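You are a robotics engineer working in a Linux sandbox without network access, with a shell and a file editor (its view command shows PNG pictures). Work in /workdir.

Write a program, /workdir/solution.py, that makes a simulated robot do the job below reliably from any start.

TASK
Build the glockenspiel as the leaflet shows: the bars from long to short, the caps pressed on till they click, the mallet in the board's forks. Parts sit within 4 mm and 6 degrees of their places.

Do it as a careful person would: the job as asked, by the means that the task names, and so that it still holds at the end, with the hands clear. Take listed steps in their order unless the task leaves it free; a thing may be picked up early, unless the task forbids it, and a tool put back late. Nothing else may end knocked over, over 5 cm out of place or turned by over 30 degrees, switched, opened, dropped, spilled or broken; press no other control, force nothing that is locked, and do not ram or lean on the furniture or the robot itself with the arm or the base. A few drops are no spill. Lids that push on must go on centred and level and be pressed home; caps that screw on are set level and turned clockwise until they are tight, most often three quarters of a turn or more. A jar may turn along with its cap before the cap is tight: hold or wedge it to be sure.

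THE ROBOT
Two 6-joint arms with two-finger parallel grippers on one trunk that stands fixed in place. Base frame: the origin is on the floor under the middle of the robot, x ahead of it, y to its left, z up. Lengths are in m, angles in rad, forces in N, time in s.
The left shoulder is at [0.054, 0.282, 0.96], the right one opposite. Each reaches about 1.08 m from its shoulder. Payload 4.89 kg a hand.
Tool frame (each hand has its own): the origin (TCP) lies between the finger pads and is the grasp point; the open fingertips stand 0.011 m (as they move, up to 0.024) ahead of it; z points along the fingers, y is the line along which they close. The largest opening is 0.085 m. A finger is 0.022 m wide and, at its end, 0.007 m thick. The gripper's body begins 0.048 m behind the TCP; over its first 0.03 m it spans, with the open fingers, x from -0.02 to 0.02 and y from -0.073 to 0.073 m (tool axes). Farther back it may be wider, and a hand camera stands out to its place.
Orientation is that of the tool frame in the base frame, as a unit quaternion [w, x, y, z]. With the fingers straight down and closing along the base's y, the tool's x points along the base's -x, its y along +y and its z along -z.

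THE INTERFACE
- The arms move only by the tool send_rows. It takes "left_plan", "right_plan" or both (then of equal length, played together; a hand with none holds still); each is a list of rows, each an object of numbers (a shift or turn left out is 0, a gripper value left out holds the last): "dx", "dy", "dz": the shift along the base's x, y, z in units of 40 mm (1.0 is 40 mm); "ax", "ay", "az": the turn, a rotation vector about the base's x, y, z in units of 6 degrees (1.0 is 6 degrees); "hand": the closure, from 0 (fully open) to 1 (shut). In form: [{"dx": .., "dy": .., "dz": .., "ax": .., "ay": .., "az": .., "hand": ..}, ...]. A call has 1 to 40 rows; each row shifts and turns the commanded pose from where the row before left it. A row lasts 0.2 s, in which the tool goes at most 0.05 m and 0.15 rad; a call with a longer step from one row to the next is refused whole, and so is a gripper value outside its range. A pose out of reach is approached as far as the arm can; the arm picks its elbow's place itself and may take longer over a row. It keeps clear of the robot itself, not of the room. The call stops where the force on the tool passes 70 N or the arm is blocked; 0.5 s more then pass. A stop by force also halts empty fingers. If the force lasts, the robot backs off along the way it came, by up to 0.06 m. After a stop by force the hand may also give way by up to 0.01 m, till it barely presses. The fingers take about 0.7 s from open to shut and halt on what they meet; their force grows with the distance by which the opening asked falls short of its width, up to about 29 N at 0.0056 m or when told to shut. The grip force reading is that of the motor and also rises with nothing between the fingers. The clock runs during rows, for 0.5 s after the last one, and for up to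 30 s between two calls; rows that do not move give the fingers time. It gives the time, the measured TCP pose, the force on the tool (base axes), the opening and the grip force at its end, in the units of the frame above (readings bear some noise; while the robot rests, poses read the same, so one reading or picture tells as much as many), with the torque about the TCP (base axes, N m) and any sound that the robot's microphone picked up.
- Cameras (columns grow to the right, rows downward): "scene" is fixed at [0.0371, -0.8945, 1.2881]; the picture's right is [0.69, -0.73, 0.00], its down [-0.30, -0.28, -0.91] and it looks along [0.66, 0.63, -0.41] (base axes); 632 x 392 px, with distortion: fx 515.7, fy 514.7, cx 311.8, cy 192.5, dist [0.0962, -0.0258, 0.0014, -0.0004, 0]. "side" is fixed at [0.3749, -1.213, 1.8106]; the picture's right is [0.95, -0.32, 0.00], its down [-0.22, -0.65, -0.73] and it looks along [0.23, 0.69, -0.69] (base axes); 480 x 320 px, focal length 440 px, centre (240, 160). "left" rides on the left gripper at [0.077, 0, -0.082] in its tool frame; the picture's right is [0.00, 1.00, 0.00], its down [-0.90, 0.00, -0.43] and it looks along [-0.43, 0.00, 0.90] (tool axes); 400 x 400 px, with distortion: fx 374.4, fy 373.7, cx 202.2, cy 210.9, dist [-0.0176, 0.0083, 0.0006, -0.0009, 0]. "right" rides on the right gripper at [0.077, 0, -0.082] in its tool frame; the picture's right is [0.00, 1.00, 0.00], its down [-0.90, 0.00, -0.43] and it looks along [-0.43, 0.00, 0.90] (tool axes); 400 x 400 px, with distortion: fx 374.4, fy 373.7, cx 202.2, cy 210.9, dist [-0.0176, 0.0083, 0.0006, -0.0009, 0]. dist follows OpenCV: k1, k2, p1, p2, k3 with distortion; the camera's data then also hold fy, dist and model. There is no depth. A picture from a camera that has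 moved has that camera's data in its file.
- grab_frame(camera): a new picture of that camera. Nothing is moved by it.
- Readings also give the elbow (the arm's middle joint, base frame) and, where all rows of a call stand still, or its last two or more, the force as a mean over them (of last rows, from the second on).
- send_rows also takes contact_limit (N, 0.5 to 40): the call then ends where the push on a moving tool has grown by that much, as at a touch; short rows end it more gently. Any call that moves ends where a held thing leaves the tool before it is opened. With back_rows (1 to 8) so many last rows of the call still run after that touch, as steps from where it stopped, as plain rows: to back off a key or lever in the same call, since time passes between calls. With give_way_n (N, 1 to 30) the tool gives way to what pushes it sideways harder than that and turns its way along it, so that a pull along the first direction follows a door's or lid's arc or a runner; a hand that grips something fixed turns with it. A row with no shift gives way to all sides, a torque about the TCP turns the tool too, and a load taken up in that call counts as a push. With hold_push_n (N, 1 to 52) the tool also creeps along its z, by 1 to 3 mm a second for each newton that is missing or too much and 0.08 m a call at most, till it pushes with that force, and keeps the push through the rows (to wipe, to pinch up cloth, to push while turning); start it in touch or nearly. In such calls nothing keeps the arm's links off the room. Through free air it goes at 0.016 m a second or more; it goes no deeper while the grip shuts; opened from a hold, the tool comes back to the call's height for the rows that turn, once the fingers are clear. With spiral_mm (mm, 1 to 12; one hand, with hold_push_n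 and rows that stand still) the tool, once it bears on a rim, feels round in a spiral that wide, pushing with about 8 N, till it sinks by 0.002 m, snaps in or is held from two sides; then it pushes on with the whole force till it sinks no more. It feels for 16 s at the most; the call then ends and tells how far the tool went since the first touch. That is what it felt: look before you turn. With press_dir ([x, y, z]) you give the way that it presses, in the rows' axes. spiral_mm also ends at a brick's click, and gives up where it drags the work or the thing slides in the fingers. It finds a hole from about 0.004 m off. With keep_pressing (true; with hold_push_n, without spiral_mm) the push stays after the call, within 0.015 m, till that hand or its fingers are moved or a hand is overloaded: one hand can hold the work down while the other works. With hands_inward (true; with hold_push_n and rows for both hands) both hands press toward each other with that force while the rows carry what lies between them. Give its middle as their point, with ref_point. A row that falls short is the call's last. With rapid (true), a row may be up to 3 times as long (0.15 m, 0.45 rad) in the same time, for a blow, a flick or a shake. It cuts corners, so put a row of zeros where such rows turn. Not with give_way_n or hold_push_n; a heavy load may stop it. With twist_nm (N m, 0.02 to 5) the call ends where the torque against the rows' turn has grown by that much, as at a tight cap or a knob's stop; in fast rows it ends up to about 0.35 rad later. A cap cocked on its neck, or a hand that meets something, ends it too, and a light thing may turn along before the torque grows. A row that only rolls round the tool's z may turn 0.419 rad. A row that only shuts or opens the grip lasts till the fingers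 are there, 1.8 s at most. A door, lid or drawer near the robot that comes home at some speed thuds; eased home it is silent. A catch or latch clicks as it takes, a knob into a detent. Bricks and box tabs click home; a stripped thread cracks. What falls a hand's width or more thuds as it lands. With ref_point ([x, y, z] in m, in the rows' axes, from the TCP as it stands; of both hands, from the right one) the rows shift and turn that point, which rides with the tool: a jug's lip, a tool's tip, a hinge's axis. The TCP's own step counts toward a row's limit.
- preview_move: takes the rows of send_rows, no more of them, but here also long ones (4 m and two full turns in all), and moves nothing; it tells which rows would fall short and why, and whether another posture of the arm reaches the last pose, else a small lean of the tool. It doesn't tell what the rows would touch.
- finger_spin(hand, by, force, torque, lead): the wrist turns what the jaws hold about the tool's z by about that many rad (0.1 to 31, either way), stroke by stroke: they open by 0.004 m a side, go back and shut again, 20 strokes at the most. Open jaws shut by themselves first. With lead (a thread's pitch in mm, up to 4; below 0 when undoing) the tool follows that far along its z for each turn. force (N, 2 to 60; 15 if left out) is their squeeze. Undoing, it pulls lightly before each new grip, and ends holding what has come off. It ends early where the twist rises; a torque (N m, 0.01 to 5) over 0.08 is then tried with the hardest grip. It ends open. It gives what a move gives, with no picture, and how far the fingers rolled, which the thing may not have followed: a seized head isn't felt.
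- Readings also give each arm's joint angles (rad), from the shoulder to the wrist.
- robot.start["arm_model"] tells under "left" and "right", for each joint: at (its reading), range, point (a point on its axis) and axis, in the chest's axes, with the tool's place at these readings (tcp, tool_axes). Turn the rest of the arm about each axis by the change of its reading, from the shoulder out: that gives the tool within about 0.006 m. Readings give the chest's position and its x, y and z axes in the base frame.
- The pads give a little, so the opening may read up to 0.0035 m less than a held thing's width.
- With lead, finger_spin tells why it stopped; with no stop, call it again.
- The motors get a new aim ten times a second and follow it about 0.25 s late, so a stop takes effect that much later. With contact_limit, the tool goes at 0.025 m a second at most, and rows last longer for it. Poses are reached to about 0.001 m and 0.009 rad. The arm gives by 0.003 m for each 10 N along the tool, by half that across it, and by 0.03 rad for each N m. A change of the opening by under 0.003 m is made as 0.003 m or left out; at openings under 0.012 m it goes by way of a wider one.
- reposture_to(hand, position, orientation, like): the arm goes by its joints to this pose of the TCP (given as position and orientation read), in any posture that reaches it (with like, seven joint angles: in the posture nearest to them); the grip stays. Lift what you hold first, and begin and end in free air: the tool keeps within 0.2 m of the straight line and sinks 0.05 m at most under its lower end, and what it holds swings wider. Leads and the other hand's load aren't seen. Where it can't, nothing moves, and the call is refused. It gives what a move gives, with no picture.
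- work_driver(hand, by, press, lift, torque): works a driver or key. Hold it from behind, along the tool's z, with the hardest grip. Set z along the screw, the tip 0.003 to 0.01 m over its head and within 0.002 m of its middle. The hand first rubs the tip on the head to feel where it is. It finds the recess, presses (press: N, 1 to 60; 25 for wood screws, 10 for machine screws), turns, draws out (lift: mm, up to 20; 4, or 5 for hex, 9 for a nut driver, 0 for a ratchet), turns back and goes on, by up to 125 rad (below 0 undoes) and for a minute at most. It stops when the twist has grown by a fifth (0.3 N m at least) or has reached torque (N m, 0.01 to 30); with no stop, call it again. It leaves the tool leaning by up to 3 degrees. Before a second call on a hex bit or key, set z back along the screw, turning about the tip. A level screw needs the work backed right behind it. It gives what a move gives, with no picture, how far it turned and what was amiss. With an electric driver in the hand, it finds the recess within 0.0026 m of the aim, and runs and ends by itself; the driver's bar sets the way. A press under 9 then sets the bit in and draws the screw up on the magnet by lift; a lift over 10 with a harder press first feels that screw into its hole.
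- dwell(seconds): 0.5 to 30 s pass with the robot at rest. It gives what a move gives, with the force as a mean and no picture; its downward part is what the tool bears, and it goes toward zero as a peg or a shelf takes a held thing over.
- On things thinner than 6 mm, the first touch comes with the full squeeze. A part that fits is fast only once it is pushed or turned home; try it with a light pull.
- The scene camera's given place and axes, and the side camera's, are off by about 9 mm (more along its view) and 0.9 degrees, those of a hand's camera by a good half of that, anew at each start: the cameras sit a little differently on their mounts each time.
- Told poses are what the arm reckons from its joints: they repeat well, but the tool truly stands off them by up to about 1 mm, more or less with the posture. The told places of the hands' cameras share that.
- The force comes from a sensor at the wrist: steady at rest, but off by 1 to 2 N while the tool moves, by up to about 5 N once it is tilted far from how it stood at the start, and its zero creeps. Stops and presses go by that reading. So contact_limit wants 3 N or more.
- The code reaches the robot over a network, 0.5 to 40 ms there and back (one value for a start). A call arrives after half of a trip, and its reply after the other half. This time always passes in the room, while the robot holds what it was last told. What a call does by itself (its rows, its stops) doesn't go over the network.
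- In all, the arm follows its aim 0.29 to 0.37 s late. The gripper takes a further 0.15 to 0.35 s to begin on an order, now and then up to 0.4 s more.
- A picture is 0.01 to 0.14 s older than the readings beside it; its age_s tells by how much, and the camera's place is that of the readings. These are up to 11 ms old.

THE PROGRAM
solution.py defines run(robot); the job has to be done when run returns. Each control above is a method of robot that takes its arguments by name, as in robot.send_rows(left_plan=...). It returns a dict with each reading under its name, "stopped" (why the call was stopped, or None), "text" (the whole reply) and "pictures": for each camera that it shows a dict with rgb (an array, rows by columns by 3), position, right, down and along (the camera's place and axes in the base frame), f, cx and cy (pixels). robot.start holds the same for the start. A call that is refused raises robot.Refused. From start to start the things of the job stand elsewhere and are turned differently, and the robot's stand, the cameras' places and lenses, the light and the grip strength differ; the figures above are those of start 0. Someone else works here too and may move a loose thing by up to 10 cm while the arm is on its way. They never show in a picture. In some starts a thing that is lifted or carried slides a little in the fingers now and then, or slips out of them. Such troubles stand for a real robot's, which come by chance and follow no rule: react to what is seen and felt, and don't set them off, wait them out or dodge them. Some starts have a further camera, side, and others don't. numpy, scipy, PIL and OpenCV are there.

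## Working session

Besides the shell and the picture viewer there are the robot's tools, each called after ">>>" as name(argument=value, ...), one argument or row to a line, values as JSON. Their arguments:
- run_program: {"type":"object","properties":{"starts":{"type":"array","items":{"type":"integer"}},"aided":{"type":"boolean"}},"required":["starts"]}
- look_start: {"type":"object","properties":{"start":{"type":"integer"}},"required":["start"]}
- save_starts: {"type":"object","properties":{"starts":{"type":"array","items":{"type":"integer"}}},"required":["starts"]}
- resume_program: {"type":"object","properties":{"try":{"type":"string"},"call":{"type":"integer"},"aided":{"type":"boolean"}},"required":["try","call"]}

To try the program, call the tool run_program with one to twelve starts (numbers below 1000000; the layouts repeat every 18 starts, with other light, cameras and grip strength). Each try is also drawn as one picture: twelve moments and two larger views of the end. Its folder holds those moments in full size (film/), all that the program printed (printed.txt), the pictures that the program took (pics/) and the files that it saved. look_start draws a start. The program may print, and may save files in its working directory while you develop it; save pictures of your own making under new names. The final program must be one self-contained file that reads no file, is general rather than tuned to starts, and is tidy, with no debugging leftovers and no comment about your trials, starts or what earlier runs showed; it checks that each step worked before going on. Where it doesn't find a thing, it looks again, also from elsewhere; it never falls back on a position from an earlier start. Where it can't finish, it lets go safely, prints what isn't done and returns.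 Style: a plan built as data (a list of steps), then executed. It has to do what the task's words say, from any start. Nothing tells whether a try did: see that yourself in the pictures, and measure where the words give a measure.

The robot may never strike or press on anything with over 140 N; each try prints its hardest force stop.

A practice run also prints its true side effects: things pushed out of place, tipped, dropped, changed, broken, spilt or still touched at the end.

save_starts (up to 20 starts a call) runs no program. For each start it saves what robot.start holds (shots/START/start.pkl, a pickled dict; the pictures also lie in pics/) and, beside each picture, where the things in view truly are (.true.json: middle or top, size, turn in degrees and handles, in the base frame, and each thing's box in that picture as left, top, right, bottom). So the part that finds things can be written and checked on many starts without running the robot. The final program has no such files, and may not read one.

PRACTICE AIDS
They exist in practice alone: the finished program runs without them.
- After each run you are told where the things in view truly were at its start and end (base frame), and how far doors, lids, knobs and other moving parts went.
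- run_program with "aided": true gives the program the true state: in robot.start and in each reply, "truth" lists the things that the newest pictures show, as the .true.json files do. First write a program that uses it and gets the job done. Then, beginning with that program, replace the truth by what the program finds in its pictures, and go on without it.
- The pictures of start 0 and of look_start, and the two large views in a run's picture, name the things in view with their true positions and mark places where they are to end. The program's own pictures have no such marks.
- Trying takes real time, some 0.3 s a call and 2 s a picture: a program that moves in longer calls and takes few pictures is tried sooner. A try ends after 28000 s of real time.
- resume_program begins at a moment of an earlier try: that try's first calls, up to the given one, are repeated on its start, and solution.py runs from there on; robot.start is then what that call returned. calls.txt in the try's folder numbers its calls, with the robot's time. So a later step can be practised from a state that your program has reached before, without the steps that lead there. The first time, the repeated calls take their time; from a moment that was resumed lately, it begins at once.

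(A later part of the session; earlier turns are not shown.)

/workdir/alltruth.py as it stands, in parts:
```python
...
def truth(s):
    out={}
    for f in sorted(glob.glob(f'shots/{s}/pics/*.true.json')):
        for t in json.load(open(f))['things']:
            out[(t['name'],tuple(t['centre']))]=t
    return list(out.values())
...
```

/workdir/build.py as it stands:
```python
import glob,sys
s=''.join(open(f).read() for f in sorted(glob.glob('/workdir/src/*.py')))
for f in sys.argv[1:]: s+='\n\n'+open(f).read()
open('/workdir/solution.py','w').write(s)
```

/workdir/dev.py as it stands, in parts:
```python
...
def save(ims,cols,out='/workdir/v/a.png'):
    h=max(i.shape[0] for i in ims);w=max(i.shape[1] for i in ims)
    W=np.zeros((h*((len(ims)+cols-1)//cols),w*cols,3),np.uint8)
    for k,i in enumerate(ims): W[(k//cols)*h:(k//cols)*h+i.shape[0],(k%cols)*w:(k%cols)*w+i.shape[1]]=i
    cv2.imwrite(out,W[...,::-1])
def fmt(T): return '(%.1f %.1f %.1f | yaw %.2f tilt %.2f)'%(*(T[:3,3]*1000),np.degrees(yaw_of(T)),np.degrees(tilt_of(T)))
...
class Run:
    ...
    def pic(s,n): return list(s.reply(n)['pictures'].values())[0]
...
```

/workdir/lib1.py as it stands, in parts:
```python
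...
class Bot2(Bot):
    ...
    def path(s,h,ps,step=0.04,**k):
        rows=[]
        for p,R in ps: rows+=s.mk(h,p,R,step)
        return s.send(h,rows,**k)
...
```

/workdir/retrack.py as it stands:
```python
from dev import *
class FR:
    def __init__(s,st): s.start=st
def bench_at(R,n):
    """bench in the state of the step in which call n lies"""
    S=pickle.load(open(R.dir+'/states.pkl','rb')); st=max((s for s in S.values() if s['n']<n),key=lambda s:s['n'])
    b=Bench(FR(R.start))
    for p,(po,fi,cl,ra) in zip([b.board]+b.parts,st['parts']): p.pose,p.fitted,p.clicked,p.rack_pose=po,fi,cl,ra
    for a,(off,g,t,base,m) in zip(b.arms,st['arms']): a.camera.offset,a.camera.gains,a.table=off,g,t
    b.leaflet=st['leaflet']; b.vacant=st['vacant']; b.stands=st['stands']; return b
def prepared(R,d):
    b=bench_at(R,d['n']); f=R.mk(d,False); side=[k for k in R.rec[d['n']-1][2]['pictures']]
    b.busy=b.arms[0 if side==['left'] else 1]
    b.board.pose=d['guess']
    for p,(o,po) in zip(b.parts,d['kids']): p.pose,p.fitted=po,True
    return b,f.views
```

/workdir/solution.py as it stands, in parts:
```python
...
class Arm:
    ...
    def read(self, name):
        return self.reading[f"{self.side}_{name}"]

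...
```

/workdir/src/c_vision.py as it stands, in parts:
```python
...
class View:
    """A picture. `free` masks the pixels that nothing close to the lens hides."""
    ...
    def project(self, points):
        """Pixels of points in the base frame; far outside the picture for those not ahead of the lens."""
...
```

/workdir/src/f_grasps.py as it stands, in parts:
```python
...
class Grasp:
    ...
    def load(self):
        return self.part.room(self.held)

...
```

```bash
cd /workdir && python3 build.py d_log.py && python3 -c "import ast;ast.parse(open('solution.py').read())" && cat dig.py
```

```text
# digest of runs: python3 dig.py 016 017 ...
import sys,glob,re,numpy as np
for a in sys.argv[1:]:
    d=glob.glob('/workdir/runs/%s*'%a)[0]; L=open(d+'/log.txt').read().split('\n'); step=''; low={}; out=[]; sup={}; seat=[]; spir=0; held={}; snaps=0; fmax=0
    nums=lambda s:np.array([float(x) for x in re.findall(r'-?\d+\.\d+',s)])
    for l in L:
        if l.startswith('STEP'): step=l[5:].split(' after')[0].replace('fit the ','')
        if l.startswith('TROUBLE'): out.append(l[8:])
        if 'Traceback' in l: out.append('CRASH')
        if 'snap' in l: snaps+=1
        if l.startswith('   #') and "'heard'" in l and 'snap' not in l: out.append(step+' '+l.split()[0]+' '+l[l.index("'heard'"):][:40])
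        if ' lower ' in l and 'contact_limit' in l: low[step]=low.get(step,0)+1
        if 'spiral' in l: spir+=1
        m=re.match(r'  fit see_held (.*) \[(\d+)\].* d (\(.*\)) sup (\S+) n(\d+)',l)
        if m and int(m[5])>held.get(m[2],(0,0,0,-1))[3]: held[m[2]]=(m[1],nums(m[3]),float(m[4]),int(m[5]))
        m=re.match(r'  (track|seated|fit confirm) .*sup (\S+)',l)
        if m: sup.setdefault(m[1],[]).append(float(m[2]))
        m=re.match(r'  seated (.*) \[.*\] (\(.*\))',l)
        if m: seat.append(np.abs(nums(m[2])))
    print('==',d.split('/')[-1],L[-2],'snaps',snaps,'spirals',spir,'relower',{k:v for k,v in low.items() if v>1},'minsup',{k[-4:]:min(v) for k,v in sup.items()},'seat',np.max(seat,0).round(1) if seat else '')
    for n,(name,dd,s,c) in held.items():
        if np.abs(dd[:3]).max()>1.8 or np.abs(dd[3:]).max()>2 or s<(0.5 if 'cap' in name else 0.8): out.append('%s held %s %s %.2f'%(n,name,dd.round(1).tolist(),s))
    for o in out[:14]: print('  ',o)
```

>>> run_program(
  starts=[100,101,102,103,104,105,106,107,108,109,110,111],
)

```text
start 100: the program ran to its end; ended at 691 s after 482 calls; force stops 0; side effects: none; picture: runs/026_start100/film.png
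truly, at the start (base frame, m): glockenspiel board middle [0.803, -0.112, 0.735], turned -92.0 degrees; red felted rail middle [0.78, -0.318, 0.739], turned 2.0 degrees; green felted rail middle [0.715, -0.392, 0.736], turned 3.0 degrees; red bar middle [0.668, 0.207, 0.734], turned -88.0 degrees; orange bar middle [0.879, 0.198, 0.734], turned -111.0 degrees; yellow bar middle [0.671, 0.097, 0.734], turned -88.0 degrees; green bar middle [0.919, 0.3, 0.734], turned -111.0 degrees; teal bar middle [0.859, 0.147, 0.734], turned -111.0 degrees; blue bar middle [0.666, 0.262, 0.734], turned -88.0 degrees; purple bar middle [0.899, 0.249, 0.734], turned -111.0 degrees; pink bar middle [0.669, 0.152, 0.734], turned -88.0 degrees; mallet middle [0.61, -0.083, 0.741], turned -91.0 degrees; pin cap middle [0.651, -0.23, 0.726], turned 166.0 degrees; pin cap middle [0.604, -0.236, 0.726], turned 96.0 degrees; pin cap middle [0.905, -0.389, 0.726], turned 164.0 degrees; pin cap middle [0.595, -0.299, 0.726], turned 177.0 degrees
truly, at the end (base frame, m): glockenspiel board middle [0.804, -0.112, 0.735], turned -92.0 degrees; red felted rail middle [0.861, -0.114, 0.748], turned 85.0 degrees; green felted rail middle [0.785, -0.111, 0.745], turned 92.0 degrees; red bar middle [0.827, 0.0, 0.753], turned -92.0 degrees; orange bar middle [0.826, -0.032, 0.753], turned -92.0 degrees; yellow bar middle [0.825, -0.065, 0.753], turned -92.0 degrees; green bar middle [0.824, -0.096, 0.753], turned -92.0 degrees; teal bar middle [0.823, -0.128, 0.753], turned -92.0 degrees; blue bar middle [0.822, -0.161, 0.753], turned -92.0 degrees; purple bar middle [0.821, -0.192, 0.753], turned -92.0 degrees; pink bar middle [0.82, -0.224, 0.753], turned -92.0 degrees; mallet middle [0.71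, -0.109, 0.746], turned -92.0 degrees; pin cap middle [0.87, -0.002, 0.763], turned 149.0 degrees; pin cap middle [0.868, -0.034, 0.763], turned 170.0 degrees; pin cap middle [0.865, -0.066, 0.763], turned -153.0 degrees; pin cap middle [0.859, -0.13, 0.763], turned -140.0 degrees
Trying to fit the teal bar: it slipped out of the fingers.

start 101: the program ran to its end; ended at 663 s after 459 calls; force stops 0; side effects: none; picture: runs/026_start101/film.png
truly, at the start (base frame, m): glockenspiel board middle [0.813, 0.015, 0.735], turned -86.0 degrees; red felted rail middle [0.84, -0.196, 0.739], turned 175.0 degrees; green felted rail middle [0.764, -0.283, 0.736], turned 176.0 degrees; red bar middle [0.674, 0.335, 0.734], turned -91.0 degrees; orange bar middle [0.879, 0.273, 0.734], turned -91.0 degrees; yellow bar middle [0.671, 0.225, 0.734], turned -91.0 degrees; green bar middle [0.881, 0.383, 0.734], turned -91.0 degrees; teal bar middle [0.878, 0.218, 0.734], turned -91.0 degrees; blue bar middle [0.675, 0.39, 0.734], turned -91.0 degrees; purple bar middle [0.88, 0.328, 0.734], turned -91.0 degrees; pink bar middle [0.672, 0.28, 0.734], turned -91.0 degrees; mallet middle [0.623, 0.078, 0.741], turned -94.0 degrees; pin cap middle [0.697, -0.412, 0.726], turned -131.0 degrees; pin cap middle [0.626, -0.155, 0.726], turned 69.0 degrees; pin cap middle [0.877, -0.385, 0.726], turned -3.0 degrees; pin cap middle [0.633, -0.102, 0.726], turned 26.0 degrees
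truly, at the end (base frame, m): glockenspiel board middle [0.815, 0.015, 0.735], turned -86.0 degrees; red felted rail middle [0.871, 0.019, 0.748], turned -90.0 degrees; green felted rail middle [0.795, 0.015, 0.745], turned -83.0 degrees; red bar middle [0.826, 0.129, 0.753], turned -86.0 degrees; orange bar middle [0.828, 0.097, 0.753], turned -87.0 degrees; yellow bar middle [0.83, 0.066, 0.753], turned -87.0 degrees; green bar middle [0.832, 0.033, 0.753], turned -86.0 degrees; teal bar middle [0.834, 0.002, 0.753], turned -87.0 degrees; blue bar middle [0.836, -0.03, 0.753], turned -87.0 degrees; purple bar middle [0.838, -0.062, 0.753], turned -87.0 degrees; pink bar middle [0.84, -0.095, 0.753], turned -87.0 degrees; mallet middle [0.719, 0.011, 0.746], turned -86.0 degrees; pin cap middle [0.871, -0.029, 0.763], turned -68.0 degrees; pin cap middle [0.87, 0.1, 0.763], turned 27.0 degrees; pin cap middle [0.87, 0.035, 0.763], turned 60.0 degrees; pin cap middle [0.87, 0.132, 0.763], turned 15.0 degrees

start 102: the program ran to its end; ended at 738 s after 500 calls; force stops 0; side effects: none; picture: runs/026_start102/film.png
truly, at the start (base frame, m): glockenspiel board middle [0.809, -0.048, 0.735], turned 95.0 degrees; red felted rail middle [0.753, -0.268, 0.739], turned 2.0 degrees; green felted rail middle [0.738, -0.308, 0.736], turned 2.0 degrees; red bar middle [0.655, 0.279, 0.734], turned -79.0 degrees; orange bar middle [0.846, 0.213, 0.734], turned -84.0 degrees; yellow bar middle [0.676, 0.171, 0.734], turned -79.0 degrees; green bar middle [0.834, 0.322, 0.734], turned -84.0 degrees; teal bar middle [0.852, 0.158, 0.734], turned -84.0 degrees; blue bar middle [0.644, 0.333, 0.734], turned -79.0 degrees; purple bar middle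 [0.84, 0.268, 0.734], turned -84.0 degrees; pink bar middle [0.665, 0.225, 0.734], turned -79.0 degrees; mallet middle [0.589, 0.005, 0.741], turned -91.0 degrees; pin cap middle [0.918, -0.404, 0.726], turned 25.0 degrees; pin cap middle [0.767, -0.402, 0.726], turned -8.0 degrees; pin cap middle [0.651, -0.447, 0.726], turned 152.0 degrees; pin cap middle [0.774, -0.364, 0.726], turned -13.0 degrees
truly, at the end (base frame, m): glockenspiel board middle [0.811, -0.048, 0.735], turned 95.0 degrees; red felted rail middle [0.756, -0.053, 0.748], turned 92.0 degrees; green felted rail middle [0.83, -0.047, 0.745], turned 98.0 degrees; red bar middle [0.802, -0.161, 0.753], turned -84.0 degrees; orange bar middle [0.799, -0.13, 0.753], turned -85.0 degrees; yellow bar middle [0.797, -0.097, 0.753], turned -84.0 degrees; green bar middle [0.794, -0.067, 0.753], turned -85.0 degrees; teal bar middle [0.791, -0.035, 0.753], turned -85.0 degrees; blue bar middle [0.788, -0.002, 0.753], turned -85.0 degrees; purple bar middle [0.786, 0.03, 0.753], turned -85.0 degrees; pink bar middle [0.783, 0.062, 0.753], turned -85.0 degrees; mallet middle [0.905, -0.04, 0.746], turned 95.0 degrees; pin cap middle [0.755, -0.005, 0.763], turned 121.0 degrees; pin cap middle [0.757, -0.069, 0.763], turned 57.0 degrees; pin cap middle [0.754, 0.027, 0.763], turned -114.0 degrees; pin cap middle [0.759, -0.133, 0.763], turned 7.0 degrees
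Trying to check the instrument: not seen in place: orange bar.

start 103: the program ran to its end; ended at 547 s after 285 calls; force stops 0; side effects: none; picture: runs/026_start103/film.png
truly, at the start (base frame, m): glockenspiel board middle [0.788, 0.07, 0.735], turned -88.0 degrees; red felted rail middle [0.744, -0.156, 0.739], turned -11.0 degrees; green felted rail middle [0.756, -0.222, 0.736], turned 2.0 degrees; red bar middle [0.694, 0.382, 0.734], turned -92.0 degrees; orange bar middle [0.877, 0.342, 0.734], turned -76.0 degrees; yellow bar middle [0.69, 0.272, 0.734], turned -92.0 degrees; green bar middle [0.849, 0.449, 0.734], turned -76.0 degrees; teal bar middle [0.89, 0.289, 0.734], turned -76.0 degrees; blue bar middle [0.696, 0.437, 0.734], turned -92.0 degrees; purple bar middle [0.863, 0.396, 0.734], turned -76.0 degrees; pink bar middle [0.692, 0.327, 0.734], turned -92.0 degrees; mallet middle [0.61, 0.091, 0.741], turned -85.0 degrees; pin cap middle [0.675, -0.337, 0.726], turned 132.0 degrees; pin cap middle [0.881, -0.262, 0.726], turned 97.0 degrees; pin cap middle [0.81, -0.269, 0.726], turned -25.0 degrees; pin cap middle [0.954, -0.037, 0.726], turned 163.0 degrees
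truly, at the end (base frame, m): glockenspiel board middle [0.788, 0.07, 0.735], turned -88.0 degrees; red felted rail middle [0.742, -0.144, 0.728], turned -17.0 degrees; green felted rail middle [0.756, -0.222, 0.736], turned 2.0 degrees; red bar middle [0.694, 0.382, 0.734], turned -92.0 degrees; orange bar middle [0.877, 0.342, 0.734], turned -76.0 degrees; yellow bar middle [0.69, 0.272, 0.734], turned -92.0 degrees; green bar middle [0.849, 0.449, 0.734], turned -76.0 degrees; teal bar middle [0.89, 0.289, 0.734], turned -76.0 degrees; blue bar middle [0.696, 0.437, 0.734], turned -92.0 degrees; purple bar middle [0.863, 0.396, 0.734], turned -76.0 degrees; pink bar middle [0.692, 0.327, 0.734], turned -92.0 degrees; mallet middle [0.61, 0.091, 0.741], turned -85.0 degrees; pin cap middle [0.675, -0.337, 0.726], turned 132.0 degrees; pin cap middle [0.881, -0.262, 0.726], turned 97.0 degrees; pin cap middle [0.81, -0.269, 0.726], turned -25.0 degrees; pin cap middle [0.954, -0.037, 0.726], turned 163.0 degrees
Trying to fit the red rail: it slipped out of the fingers.
Trying to fit the red rail: the red rail is nowhere to be seen.
Trying to fit the red rail: the red rail is nowhere to be seen.
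Trying to fit the red rail: the red rail is nowhere to be seen.
Not done: fit the red rail; fit the green rail; fit the red bar; fit the orange bar; fit the yellow bar; fit the green bar; fit the teal bar; fit the blue bar; fit the purple bar; fit the pink bar; fit the cap 1; press cap 1 home; fit the cap 2; press cap 2 home; fit the cap 3; press cap 3 home; fit the cap 4; press cap 4 home; fit the cap 5; press cap 5 home; fit the cap 6; press cap 6 home; fit the cap 7; press cap 7 home; fit the cap 8; press cap 8 home; fit the mallet; check the instrument

start 104: the program ran to its end; ended at 783 s after 505 calls; force stops 0; side effects: none; picture: runs/026_start104/film.png
truly, at the start (base frame, m): glockenspiel board middle [0.886, -0.045, 0.735], turned 85.0 degrees; red felted rail middle [0.843, -0.247, 0.739], turned 0.0 degrees; green felted rail middle [0.904, -0.294, 0.736], turned 3.0 degrees; red bar middle [0.765, 0.275, 0.734], turned -96.0 degrees; orange bar middle [0.971, 0.27, 0.734], turned -76.0 degrees; yellow bar middle [0.754, 0.165, 0.734], turned -96.0 degrees; green bar middle [0.945, 0.377, 0.734], turned -76.0 degrees; teal bar middle [0.983, 0.217, 0.734], turned -76.0 degrees; blue bar middle [0.771, 0.33, 0.734], turned -96.0 degrees; purple bar middle [0.958, 0.324, 0.734], turned -76.0 degrees; pink bar middle [0.76, 0.22, 0.734], turned -96.0 degrees; mallet middle [0.706, -0.037, 0.741], turned -89.0 degrees; pin cap middle [0.749, -0.463, 0.726], turned -164.0 degrees; pin cap middle [0.703, -0.387, 0.726], turned 53.0 degrees; pin cap middle [1.091, -0.394, 0.726], turned 91.0 degrees; pin cap middle [1.009, -0.446, 0.726], turned 72.0 degrees
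truly, at the end (base frame, m): glockenspiel board middle [0.888, -0.045, 0.735], turned 85.0 degrees; red felted rail middle [0.833, -0.041, 0.748], turned 82.0 degrees; green felted rail middle [0.907, -0.047, 0.745], turned 89.0 degrees; red bar middle [0.86, -0.156, 0.753], turned -95.0 degrees; orange bar middle [0.863, -0.124, 0.753], turned -95.0 degrees; yellow bar middle [0.865, -0.092, 0.753], turned -95.0 degrees; green bar middle [0.869, -0.06, 0.753], turned -95.0 degrees; teal bar middle [0.871, -0.028, 0.753], turned -95.0 degrees; blue bar middle [0.873, 0.003, 0.753], turned -95.0 degrees; purple bar middle [0.876, 0.036, 0.753], turned -95.0 degrees; pink bar middle [0.879, 0.068, 0.753], turned -94.0 degrees; mallet middle [0.981, -0.054, 0.746], turned 85.0 degrees; pin cap middle [0.844, 0.039, 0.763], turned -93.0 degrees; pin cap middle [0.835, -0.025, 0.763], turned 150.0 degrees; pin cap middle [0.84, 0.007, 0.763], turned 131.0 degrees; pin cap middle [0.849, 0.07, 0.763], turned 128.0 degrees
Trying to fit the cap 5: it slipped out of the fingers.

start 105: the program ran to its end; ended at 817 s after 585 calls; force stops 0; side effects: none; picture: runs/026_start105/film.png
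truly, at the start (base frame, m): glockenspiel board middle [0.882, -0.096, 0.735], turned -105.0 degrees; red felted rail middle [0.805, -0.323, 0.739], turned -2.0 degrees; green felted rail middle [0.849, -0.373, 0.736], turned 2.0 degrees; red bar middle [0.73, 0.285, 0.734], turned -96.0 degrees; orange bar middle [0.908, 0.211, 0.734], turned -108.0 degrees; yellow bar middle [0.719, 0.175, 0.734], turned -96.0 degrees; green bar middle [0.943, 0.316, 0.734], turned -108.0 degrees; teal bar middle [0.891, 0.159, 0.734], turned -108.0 degrees; blue bar middle [0.735, 0.34, 0.734], turned -96.0 degrees; purple bar middle [0.926, 0.264, 0.734], turned -108.0 degrees; pink bar middle [0.725, 0.23, 0.734], turned -96.0 degrees; mallet middle [0.676, -0.18, 0.741], turned -98.0 degrees; pin cap middle [0.696, -0.417, 0.726], turned -54.0 degrees; pin cap middle [0.653, -0.375, 0.726], turned -25.0 degrees; pin cap middle [0.729, -0.471, 0.726], turned 100.0 degrees; pin cap middle [0.633, -0.318, 0.726], turned 139.0 degrees
truly, at the end (base frame, m): glockenspiel board middle [0.883, -0.095, 0.735], turned -105.0 degrees; red felted rail middle [0.938, -0.11, 0.748], turned 72.0 degrees; green felted rail middle [0.865, -0.089, 0.745], turned 78.0 degrees; red bar middle [0.931, 0.009, 0.753], turned -105.0 degrees; orange bar middle [0.923, -0.021, 0.753], turned -106.0 degrees; yellow bar middle [0.915, -0.053, 0.753], turned -106.0 degrees; green bar middle [0.906, -0.085, 0.753], turned -105.0 degrees; teal bar middle [0.898, -0.115, 0.753], turned -106.0 degrees; blue bar middle [0.889, -0.146, 0.753], turned -106.0 degrees; purple bar middle [0.881, -0.176, 0.753], turned -106.0 degrees; pink bar middle [0.872, -0.207, 0.753], turned -105.0 degrees; mallet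 middle [0.792, -0.07, 0.746], turned -105.0 degrees; pin cap middle [0.923, -0.155, 0.763], turned -10.0 degrees; pin cap middle [0.943, -0.095, 0.763], turned 34.0 degrees; pin cap middle [0.913, -0.186, 0.763], turned 145.0 degrees; pin cap middle [0.963, -0.034, 0.763], turned 168.0 degrees
Trying to check the instrument: not seen in place: orange bar.
Trying to check the instrument: not seen in place: green bar.
Trying to check the instrument: not seen in place: green bar.

start 106: the program ran to its end; ended at 654 s after 447 calls; force stops 0; side effects: none; picture: runs/026_start106/film.png
truly, at the start (base frame, m): glockenspiel board middle [0.777, -0.079, 0.735], turned -91.0 degrees; red felted rail middle [0.766, -0.26, 0.739], turned 0.0 degrees; green felted rail middle [0.777, -0.297, 0.736], turned 0.0 degrees; red bar middle [0.666, 0.275, 0.734], turned -90.0 degrees; orange bar middle [0.869, 0.257, 0.734], turned -117.0 degrees; yellow bar middle [0.665, 0.165, 0.734], turned -90.0 degrees; green bar middle [0.918, 0.355, 0.734], turned -117.0 degrees; teal bar middle [0.844, 0.207, 0.734], turned -117.0 degrees; blue bar middle [0.667, 0.33, 0.734], turned -90.0 degrees; purple bar middle [0.893, 0.306, 0.734], turned -117.0 degrees; pink bar middle [0.666, 0.22, 0.734], turned -90.0 degrees; mallet middle [0.609, -0.029, 0.741], turned -84.0 degrees; pin cap middle [0.786, -0.355, 0.726], turned -26.0 degrees; pin cap middle [0.983, -0.326, 0.726], turned -72.0 degrees; pin cap middle [0.953, -0.086, 0.726], turned 126.0 degrees; pin cap middle [0.731, -0.433, 0.726], turned 84.0 degrees
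truly, at the end (base frame, m): glockenspiel board middle [0.778, -0.078, 0.735], turned -91.0 degrees; red felted rail middle [0.834, -0.08, 0.748], turned 86.0 degrees; green felted rail middle [0.758, -0.079, 0.745], turned 92.0 degrees; red bar middle [0.799, 0.033, 0.753], turned -90.0 degrees; orange bar middle [0.798, 0.001, 0.753], turned -91.0 degrees; yellow bar middle [0.798, -0.031, 0.753], turned -91.0 degrees; green bar middle [0.797, -0.062, 0.753], turned -91.0 degrees; teal bar middle [0.796, -0.095, 0.753], turned -91.0 degrees; blue bar middle [0.796, -0.126, 0.753], turned -91.0 degrees; purple bar middle [0.795, -0.159, 0.753], turned -91.0 degrees; pink bar middle [0.794, -0.191, 0.753], turned -90.0 degrees; mallet middle [0.683, -0.077, 0.746], turned -91.0 degrees; pin cap middle [0.838, -0.032, 0.763], turned 18.0 degrees; pin cap middle [0.835, -0.064, 0.763], turned -29.0 degrees; pin cap middle [0.843, 0.032, 0.763], turned 83.0 degrees; pin cap middle [0.828, -0.16, 0.763], turned 144.0 degrees

start 107: the program ran to its end; ended at 650 s after 465 calls; force stops 0; side effects: none; picture: runs/026_start107/film.png
truly, at the start (base frame, m): glockenspiel board middle [0.66, 0.467, 0.735], turned -38.0 degrees; red felted rail middle [0.826, 0.32, 0.739], turned 47.0 degrees; green felted rail middle [0.831, 0.216, 0.736], turned 39.0 degrees; red bar middle [0.315, 0.621, 0.734], turned -46.0 degrees; orange bar middle [0.498, 0.72, 0.734], turned -51.0 degrees; yellow bar middle [0.391, 0.542, 0.734], turned -46.0 degrees; green bar middle [0.429, 0.806, 0.734], turned -51.0 degrees; teal bar middle [0.532, 0.677, 0.734], turned -51.0 degrees; blue bar middle [0.277, 0.661, 0.734], turned -46.0 degrees; purple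 bar middle [0.464, 0.763, 0.734], turned -51.0 degrees; pink bar middle [0.353, 0.582, 0.734], turned -46.0 degrees; mallet middle [0.524, 0.318, 0.741], turned -41.0 degrees; pin cap middle [0.718, 0.177, 0.726], turned -164.0 degrees; pin cap middle [0.676, 0.215, 0.726], turned 158.0 degrees; pin cap middle [0.943, 0.163, 0.726], turned -171.0 degrees; pin cap middle [0.83, 0.015, 0.726], turned 132.0 degrees
truly, at the end (base frame, m): glockenspiel board middle [0.662, 0.467, 0.735], turned -38.0 degrees; red felted rail middle [0.696, 0.511, 0.748], turned -41.0 degrees; green felted rail middle [0.65, 0.452, 0.745], turned -35.0 degrees; red bar middle [0.584, 0.551, 0.753], turned -38.0 degrees; orange bar middle [0.61, 0.532, 0.753], turned -38.0 degrees; yellow bar middle [0.635, 0.511, 0.753], turned -38.0 degrees; green bar middle [0.66, 0.492, 0.753], turned -38.0 degrees; teal bar middle [0.686, 0.472, 0.753], turned -38.0 degrees; blue bar middle [0.711, 0.452, 0.753], turned -38.0 degrees; purple bar middle [0.736, 0.433, 0.753], turned -38.0 degrees; pink bar middle [0.762, 0.413, 0.753], turned -37.0 degrees; mallet middle [0.603, 0.393, 0.746], turned -38.0 degrees; pin cap middle [0.636, 0.564, 0.763], turned -171.0 degrees; pin cap middle [0.611, 0.585, 0.763], turned 166.0 degrees; pin cap middle [0.732, 0.479, 0.763], turned -179.0 degrees; pin cap middle [0.78, 0.437, 0.763], turned 124.0 degrees

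start 108: the program ran to its end; ended at 647 s after 457 calls; force stops 0; side effects: none; picture: runs/026_start108/film.png
truly, at the start (base frame, m): glockenspiel board middle [0.827, -0.09, 0.735], turned -93.0 degrees; red felted rail middle [0.769, -0.329, 0.739], turned -178.0 degrees; green felted rail middle [0.881, -0.572, 0.736], turned -76.0 degrees; red bar middle [0.717, 0.245, 0.734], turned -98.0 degrees; orange bar middle [0.97, 0.206, 0.734], turned -90.0 degrees; yellow bar middle [0.701, 0.136, 0.734], turned -98.0 degrees; green bar middle [0.97, 0.316, 0.734], turned -90.0 degrees; teal bar middle [0.97, 0.151, 0.734], turned -90.0 degrees; blue bar middle [0.725, 0.299, 0.734], turned -98.0 degrees; purple bar middle [0.97, 0.261, 0.734], turned -90.0 degrees; pink bar middle [0.709, 0.19, 0.734], turned -98.0 degrees; mallet middle [0.662, -0.013, 0.741], turned -96.0 degrees; pin cap middle [0.677, -0.386, 0.726], turned -179.0 degrees; pin cap middle [0.758, -0.42, 0.726], turned -43.0 degrees; pin cap middle [0.813, -0.366, 0.726], turned -170.0 degrees; pin cap middle [0.723, -0.387, 0.726], turned 35.0 degrees
truly, at the end (base frame, m): glockenspiel board middle [0.828, -0.089, 0.735], turned -93.0 degrees; red felted rail middle [0.884, -0.092, 0.748], turned -97.0 degrees; green felted rail middle [0.808, -0.087, 0.745], turned 90.0 degrees; red bar middle [0.853, 0.023, 0.753], turned -93.0 degrees; orange bar middle [0.851, -0.01, 0.753], turned -93.0 degrees; yellow bar middle [0.849, -0.042, 0.753], turned -93.0 degrees; green bar middle [0.848, -0.074, 0.753], turned -93.0 degrees; teal bar middle [0.846, -0.105, 0.753], turned -93.0 degrees; blue bar middle [0.844, -0.137, 0.753], turned -93.0 degrees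; purple bar middle [0.842, -0.169, 0.753], turned -93.0 degrees; pink bar middle [0.84, -0.202, 0.753], turned -93.0 degrees; mallet middle [0.733, -0.084, 0.746], turned -93.0 degrees; pin cap middle [0.875, -0.171, 0.763], turned -122.0 degrees; pin cap middle [0.879, -0.139, 0.763], turned 14.0 degrees; pin cap middle [0.89, -0.044, 0.763], turned -127.0 degrees; pin cap middle [0.886, -0.076, 0.763], turned 92.0 degrees

start 109: the program ran to its end; ended at 683 s after 470 calls; force stops 0; side effects: none; picture: runs/026_start109/film.png
truly, at the start (base frame, m): glockenspiel board middle [0.801, 0.017, 0.735], turned -85.0 degrees; red felted rail middle [0.739, -0.225, 0.739], turned -3.0 degrees; green felted rail middle [0.845, -0.268, 0.736], turned 2.0 degrees; red bar middle [0.674, 0.379, 0.734], turned -101.0 degrees; orange bar middle [0.844, 0.321, 0.734], turned -118.0 degrees; yellow bar middle [0.654, 0.271, 0.734], turned -101.0 degrees; green bar middle [0.895, 0.418, 0.734], turned -118.0 degrees; teal bar middle [0.819, 0.272, 0.734], turned -118.0 degrees; blue bar middle [0.685, 0.433, 0.734], turned -101.0 degrees; purple bar middle [0.87, 0.369, 0.734], turned -118.0 degrees; pink bar middle [0.664, 0.325, 0.734], turned -101.0 degrees; mallet middle [0.623, 0.0, 0.741], turned -86.0 degrees; pin cap middle [0.79, -0.182, 0.726], turned 96.0 degrees; pin cap middle [0.777, -0.342, 0.726], turned -106.0 degrees; pin cap middle [0.96, -0.37, 0.726], turned 145.0 degrees; pin cap middle [0.821, -0.364, 0.726], turned 6.0 degrees
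truly, at the end (base frame, m): glockenspiel board middle [0.802, 0.016, 0.735], turned -85.0 degrees; red felted rail middle [0.858, 0.02, 0.748], turned 91.0 degrees; green felted rail middle [0.782, 0.014, 0.745], turned 98.0 degrees; red bar middle [0.812, 0.129, 0.753], turned -86.0 degrees; orange bar middle [0.815, 0.097, 0.753], turned -86.0 degrees; yellow bar middle [0.817, 0.065, 0.753], turned -85.0 degrees; green bar middle [0.82, 0.033, 0.753], turned -85.0 degrees; teal bar middle [0.822, 0.002, 0.753], turned -86.0 degrees; blue bar middle [0.824, -0.03, 0.753], turned -86.0 degrees; purple bar middle [0.827, -0.062, 0.753], turned -86.0 degrees; pink bar middle [0.829, -0.095, 0.753], turned -86.0 degrees; mallet middle [0.707, 0.008, 0.746], turned -86.0 degrees; pin cap middle [0.855, 0.132, 0.763], turned 117.0 degrees; pin cap middle [0.857, 0.036, 0.763], turned -56.0 degrees; pin cap middle [0.859, -0.06, 0.763], turned -165.0 degrees; pin cap middle [0.858, 0.004, 0.763], turned 56.0 degrees

start 110: the program ran to its end; ended at 639 s after 461 calls; force stops 0; side effects: none; picture: runs/026_start110/film.png
truly, at the start (base frame, m): glockenspiel board middle [0.83, -0.084, 0.735], turned -89.0 degrees; red felted rail middle [0.614, -0.215, 0.739], turned -90.0 degrees; green felted rail middle [0.898, -0.358, 0.736], turned -173.0 degrees; red bar middle [0.712, 0.246, 0.734], turned -85.0 degrees; orange bar middle [0.913, 0.195, 0.734], turned -98.0 degrees; yellow bar middle [0.721, 0.136, 0.734], turned -85.0 degrees; green bar middle [0.928, 0.304, 0.734], turned -98.0 degrees; teal bar middle [0.905, 0.14, 0.734], turned -98.0 degrees; blue bar middle [0.708, 0.301, 0.734], turned -85.0 degrees; purple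 bar middle [0.92, 0.249, 0.734], turned -98.0 degrees; pink bar middle [0.716, 0.191, 0.734], turned -85.0 degrees; mallet middle [0.666, -0.065, 0.741], turned -89.0 degrees; pin cap middle [0.889, -0.482, 0.726], turned 106.0 degrees; pin cap middle [0.768, -0.456, 0.726], turned -71.0 degrees; pin cap middle [0.726, -0.472, 0.726], turned 75.0 degrees; pin cap middle [0.82, -0.27, 0.726], turned 24.0 degrees
truly, at the end (base frame, m): glockenspiel board middle [0.832, -0.083, 0.735], turned -88.0 degrees; red felted rail middle [0.888, -0.081, 0.748], turned -92.0 degrees; green felted rail middle [0.812, -0.083, 0.745], turned -85.0 degrees; red bar middle [0.848, 0.031, 0.753], turned -89.0 degrees; orange bar middle [0.849, -0.001, 0.753], turned -89.0 degrees; yellow bar middle [0.85, -0.033, 0.753], turned -89.0 degrees; green bar middle [0.85, -0.066, 0.753], turned -88.0 degrees; teal bar middle [0.851, -0.097, 0.753], turned -88.0 degrees; blue bar middle [0.852, -0.13, 0.753], turned -89.0 degrees; purple bar middle [0.852, -0.162, 0.753], turned -89.0 degrees; pink bar middle [0.853, -0.194, 0.753], turned -88.0 degrees; mallet middle [0.736, -0.085, 0.746], turned -88.0 degrees; pin cap middle [0.886, -0.129, 0.763], turned 167.0 degrees; pin cap middle [0.887, -0.097, 0.763], turned -9.0 degrees; pin cap middle [0.885, -0.161, 0.763], turned 135.0 degrees; pin cap middle [0.889, -0.033, 0.763], turned 56.0 degrees

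start 111: the program ran to its end; ended at 3314 s after 1801 calls; force stops 0; side effects: none; picture: runs/026_start111/film.png
truly, at the start (base frame, m): glockenspiel board middle [0.876, 0.009, 0.735], turned -96.0 degrees; red felted rail middle [0.829, -0.195, 0.739], turned -2.0 degrees; green felted rail middle [0.829, -0.28, 0.736], turned -3.0 degrees; red bar middle [0.722, 0.372, 0.734], turned -91.0 degrees; orange bar middle [0.936, 0.301, 0.734], turned -82.0 degrees; yellow bar middle [0.721, 0.262, 0.734], turned -91.0 degrees; green bar middle [0.92, 0.409, 0.734], turned -82.0 degrees; teal bar middle [0.944, 0.246, 0.734], turned -82.0 degrees; blue bar middle [0.723, 0.427, 0.734], turned -91.0 degrees; purple bar middle [0.928, 0.355, 0.734], turned -82.0 degrees; pink bar middle [0.722, 0.317, 0.734], turned -91.0 degrees; mallet middle [0.641, -0.063, 0.741], turned -92.0 degrees; pin cap middle [0.826, -0.364, 0.726], turned -106.0 degrees; pin cap middle [0.68, -0.343, 0.726], turned -58.0 degrees; pin cap middle [0.632, -0.232, 0.726], turned 86.0 degrees; pin cap middle [0.717, -0.36, 0.726], turned 79.0 degrees
truly, at the end (base frame, m): glockenspiel board middle [0.877, 0.01, 0.735], turned -96.0 degrees; red felted rail middle [0.933, 0.006, 0.748], turned 81.0 degrees; green felted rail middle [0.858, 0.013, 0.745], turned 88.0 degrees; red bar middle [0.907, 0.121, 0.753], turned -96.0 degrees; orange bar middle [0.904, 0.09, 0.753], turned -96.0 degrees; yellow bar middle [0.901, 0.057, 0.753], turned -96.0 degrees; green bar middle [0.898, 0.026, 0.753], turned -96.0 degrees; teal bar middle [0.895, -0.006, 0.753], turned -96.0 degrees; blue bar middle [0.892, -0.038, 0.753], turned -96.0 degrees; purple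 bar middle [0.889, -0.07, 0.753], turned -96.0 degrees; pink bar middle [0.886, -0.102, 0.753], turned -95.0 degrees; mallet middle [0.641, -0.063, 0.741], turned -92.0 degrees; pin cap middle [0.941, 0.053, 0.763], turned -67.0 degrees; pin cap middle [0.926, -0.042, 0.763], turned -34.0 degrees; pin cap middle [0.946, 0.085, 0.763], turned 82.0 degrees; pin cap middle [0.931, -0.01, 0.763], turned 103.0 degrees
To be looked for again at its turn: the cap 8 is nowhere to be seen.
Trying to fit the cap 8: the cap 8 is nowhere to be seen.
Leaving a cap for later: the cap 8 is nowhere to be seen.
Trying to fit the cap 8: the cap 8 is nowhere to be seen.
Leaving a cap for later: the cap 8 is nowhere to be seen.
Trying to fit the cap 8: the cap 8 is nowhere to be seen.
Leaving a cap for later: the cap 8 is nowhere to be seen.
Trying to fit the cap 8: the cap 8 is nowhere to be seen.
Not done: fit the cap 8; press cap 8 home; fit the mallet; check the instrument
```

```bash
cd /workdir && python3 dig.py 026_start100 026_start102 026_start104 026_start105 026_start111 | cut -c1-230; grep -n "examined\|^plan cap\|hole_end" runs/026_start111/log.txt | head -40 | cut -c1-160; cat alltruth.py; python3 - <<'E'
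import sys; sys.path.insert(0,'/workdir')
from alltruth import truth
for t in truth(3):
    if 'cap' in t['name']: print(t['centre'])
E
```

```text
== 026_start100 real 928 cpu 82 snaps 8 spirals 1 relower {} minsup {'rack': 0.82, 'firm': 0.97, 'ated': 0.81} seat [1.6 1.5 1.7 0.8 0.7 0.9]
   #184 it slipped out of the fingers
   276 held pink bar [0.2, 0.1, -2.5, 0.1, 0.2, -0.0] 0.98
== 026_start102 real 952 cpu 73 snaps 8 spirals 1 relower {'red rail': 2} minsup {'rack': 0.71, 'firm': 0.64, 'ated': 0.53} seat [2.5 6.9 3.8 2.4 0.6 0.8]
   #466 not seen in place: orange bar
== 026_start104 real 971 cpu 80 snaps 8 spirals 1 relower {} minsup {'rack': 0.74, 'firm': 0.83, 'ated': 0.9} seat [1.2 1.4 1.6 1.7 0.5 0.8]
   #334 it slipped out of the fingers
== 026_start105 real 1035 cpu 80 snaps 8 spirals 1 relower {} minsup {'rack': 0.74, 'firm': 0.95, 'ated': 0.63} seat [2.5 3.8 5.2 2.6 1.9 3.3]
   #488 not seen in place: orange bar
   #519 not seen in place: green bar
   #551 not seen in place: green bar
== 026_start111 real 2902 cpu 458 snaps 7 spirals 1 relower {} minsup {'rack': 0.8, 'firm': 0.95, 'ated': 0.82} seat [2.1 0.9 1.9 0.5 0.5 0.8]
   #321 the cap 8 is nowhere to be seen
   #826 the cap 8 is nowhere to be seen
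   #1064 the cap 8 is nowhere to be seen
   #1156 the cap 8 is nowhere to be seen
   #1391 the cap 8 is nowhere to be seen
   #1481 the cap 8 is nowhere to be seen
   #1675 the cap 8 is nowhere to be seen
   #1799 the cap 8 is nowhere to be seen
   378 held red bar [-0.0, 0.5, -3.1, -0.1, 0.2, -0.3] 0.97
   430 held green bar [-0.1, 0.5, -3.7, 0.4, 0.2, -0.1] 0.94
   446 held teal bar [0.2, 0.0, -2.1, -0.2, -0.4, -0.3] 0.94
165:examined #68 (780.1 -175.7 719.9|y-0.0 t0.0) 0.46 False
171:examined #74 (926.4 -183.8 719.9|y0.0 t0.0) 0.52 False
176:examined #80 (948.1 -185.5 719.9|y0.0 t0.0) 0.57 False
180:examined #86 (812.8 -177.0 719.9|y0.0 t0.0) 0.49 False
188:examined #94 (761.1 33.6 719.9|y-0.0 t0.0) 0.36 False
194:examined #100 (764.1 87.3 719.9|y0.0 t0.0) 0.46 False
200:examined #106 (752.4 -19.3 719.9|y-0.0 t0.0) 0.44 False
206:examined #112 (719.2 -172.0 719.9|y0.0 t0.0) 0.50 False
217:examined #121 (714.7 341.5 718.8|y0.0 t0.0) 0.60 False
223:examined #127 (753.6 282.7 718.8|y-0.0 t0.0) 0.64 False
228:examined #133 (714.9 356.6 718.8|y0.0 t0.0) 0.53 False
233:examined #139 (713.6 283.6 718.8|y0.0 t0.0) 0.59 False
238:examined #145 (941.8 264.3 718.8|y0.0 t0.0) 0.54 False
248:examined #153 (730.0 389.7 718.8|y-0.0 t0.0) 0.61 False
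255:examined #159 (754.0 350.1 718.8|y0.0 t0.0) 0.61 False
261:examined #165 (755.1 407.1 718.8|y-0.0 t0.0) 0.57 False
266:examined #171 (731.5 350.7 718.8|y0.0 t0.0) 0.65 False
270:examined #177 (756.5 389.0 718.8|y0.0 t0.0) 0.65 False
276:examined #186 (1030.1 -295.0 719.9|y0.0 t0.0) 0.50 False
282:examined #194 (953.8 -271.7 719.9|y0.0 t0.0) 0.53 False
286:examined #200 (931.5 -269.5 719.9|y0.0 t0.0) 0.48 False
295:examined #211 (928.6 320.3 718.8|y-0.0 t0.0) 0.54 False
300:examined #217 (948.5 284.1 718.8|y0.0 t0.0) 0.64 False
309:examined #225 (915.2 388.3 718.8|y0.0 t0.0) 0.61 False
315:examined #231 (932.2 275.2 718.8|y-0.0 t0.0) 0.65 False
320:examined #237 (924.1 332.5 718.8|y-0.0 t0.0) 0.63 False
327:examined #248 (764.9 -176.3 719.9|y0.0 t0.0) 0.50 False
335:examined #256 (880.3 -177.3 719.9|y0.0 t0.0) 0.42 False
341:examined #262 (912.5 -178.3 719.9|y0.0 t0.0) 0.45 False
346:examined #268 (865.6 -179.2 719.9|y0.0 t0.0) 0.48 False
357:examined #279 (730.7 296.8 718.8|y0.0 t0.0) 0.68 False
362:examined #285 (714.3 297.4 718.8|y-0.0 t0.0) 0.64 False
367:examined #291 (731.2 334.4 718.8|y0.0 t0.0) 0.60 False
375:examined #302 (1002.3 -240.6 719.9|y0.0 t0.0) 0.64 False
379:examined #308 (896.4 -180.5 719.9|y0.0 t0.0) 0.46 False
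388:examined #321 (935.0 375.9 718.8|y-0.0 t0.0) 0.60 False
688:plan cap 1 (818.5 -323.1 719.9|y0.0 t0.0) right lean 40 cant -0 x -8 open 29 turns 345 135 0.2s
725:plan cap 2 (632.3 -232.0 719.9|y-0.0 t0.0) left lean 20 cant -0 x -5 open 29 turns 315 45 0.1s
754:plan cap 3 (826.3 -363.8 719.9|y0.0 t0.0) right lean 30 cant -0 x -6 open 29 turns 0 135 0.2s
790:plan cap 4 (933.7 -394.7 719.9|y-0.0 t0.0) right lean 25 cant -0 x -5 open 29 turns 0 135 0.2s
import json,sys,glob,pickle
def truth(s):
    out={}
    for f in sorted(glob.glob(f'shots/{s}/pics/*.true.json')):
        for t in json.load(open(f))['things']:
            out[(t['name'],tuple(t['centre']))]=t
    return list(out.values())
if __name__=='__main__':
  for s in sys.argv[1:]:
    d=pickle.load(open(f'shots/{s}/start.pkl','rb'))
    print('==',s,list(d['pictures']),d['left_position'],d['right_position'],d['chest position'])
    T=truth(s)
    for t in T:
        if 'cap' in t['name']: continue
        if ' bar' in t['name']: continue
        print('  ',t['name'],t['centre'],t['size'],t['yaw'],t['tilt'],t['foot_top_z'],{k:v for k,v in t.items() if k not in('name','centre','size','yaw','tilt','foot_top_z','box')} or '')
    print('   bars',[(t['name'][:-4],t['centre'][:2],t['size'][1],int(t['yaw'])) for t in T if ' bar' in t['name']])
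    print('   caps',[t['centre'][:2] for t in T if 'cap' in t['name']])
[0.826, -0.364, 0.726]
[0.68, -0.343, 0.726]
[0.632, -0.232, 0.726]
[0.717, -0.36, 0.726]
```

View /workdir/runs/026_start111/film.png

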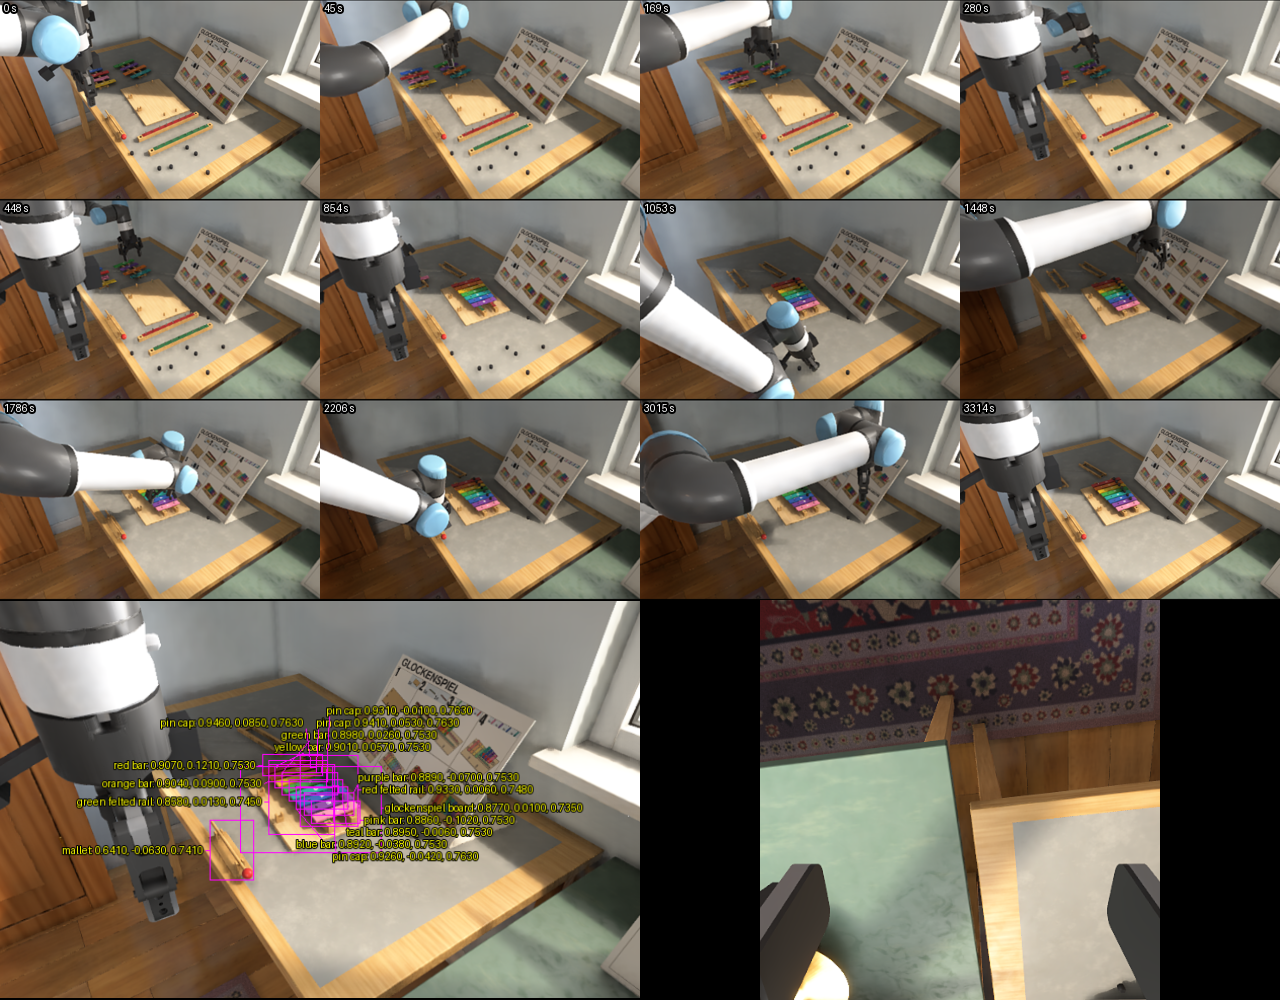

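```bash
cd /workdir && ls runs/026_start111/film | head -20; cat > t40.py <<'E'
from retrack import *
R=Run('026_start111'); b=bench_at(R,400)
print([ (fmt(f),bx) for f,bx in b.leaflet])
for c in b.caps: print(None if c.pose is None else fmt(c.pose))
im=R.start['pictures']['scene']['rgb']
ims=[cv2.resize(im[150:330,330:560],None,fx=2.6,fy=2.6,interpolation=cv2.INTER_CUBIC)]
S=pickle.load(open(R.dir+'/states.pkl','rb')); n0=S['find the parts']['n']
tgt=np.array([1.03,-0.17,0.726]); k=0
for n in sorted(R.png):
    if n<n0 or n>330: continue
    side=list(R.rec[n-1][2]['pictures'])[0]; v=View(R.pic(n),b.arms[side=='right'].camera); p=v.project(tgt)
    if np.all(np.abs(p-200)<180) and k<5: print(n,side,p.round(),np.linalg.norm(v.eye-tgt).round(3)); ims.append(cv2.resize(v.picture['rgb'],None,fx=1.2,fy=1.2)); k+=1
save(ims,3)
E
python3 t40.py
```

```text
00_0s.png
01_45s.png
02_169s.png
03_280s.png
04_448s.png
05_854s.png
06_1053s.png
07_1448s.png
08_1786s.png
09_2206s.png
10_3015s.png
11_3314s.png
[('(1149.6 -76.0 883.1 | yaw -96.50 tilt 59.98)', array([[-0.18904898,  0.21664826],
       [-0.23969414,  0.13452933],
       [-0.1       ,  0.002     ]]))]
(679.7 -343.2 719.9 | yaw 0.01 tilt 0.00)
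(716.9 -360.5 719.9 | yaw 0.00 tilt 0.00)
(806.8 -446.6 719.9 | yaw 0.00 tilt 0.00)
(818.5 -323.1 719.9 | yaw 0.00 tilt 0.00)
(933.7 -394.7 719.9 | yaw -0.00 tilt 0.00)
(632.3 -232.0 719.9 | yaw -0.00 tilt 0.00)
(826.3 -363.8 719.9 | yaw 0.00 tilt 0.00)
None
33 left [79. 81.] 0.61
37 left [ 96. 321.] 0.536
50 right [ 44. 215.] 0.473
52 right [226. 221.] 0.44
58 right [282. 334.] 0.52
```

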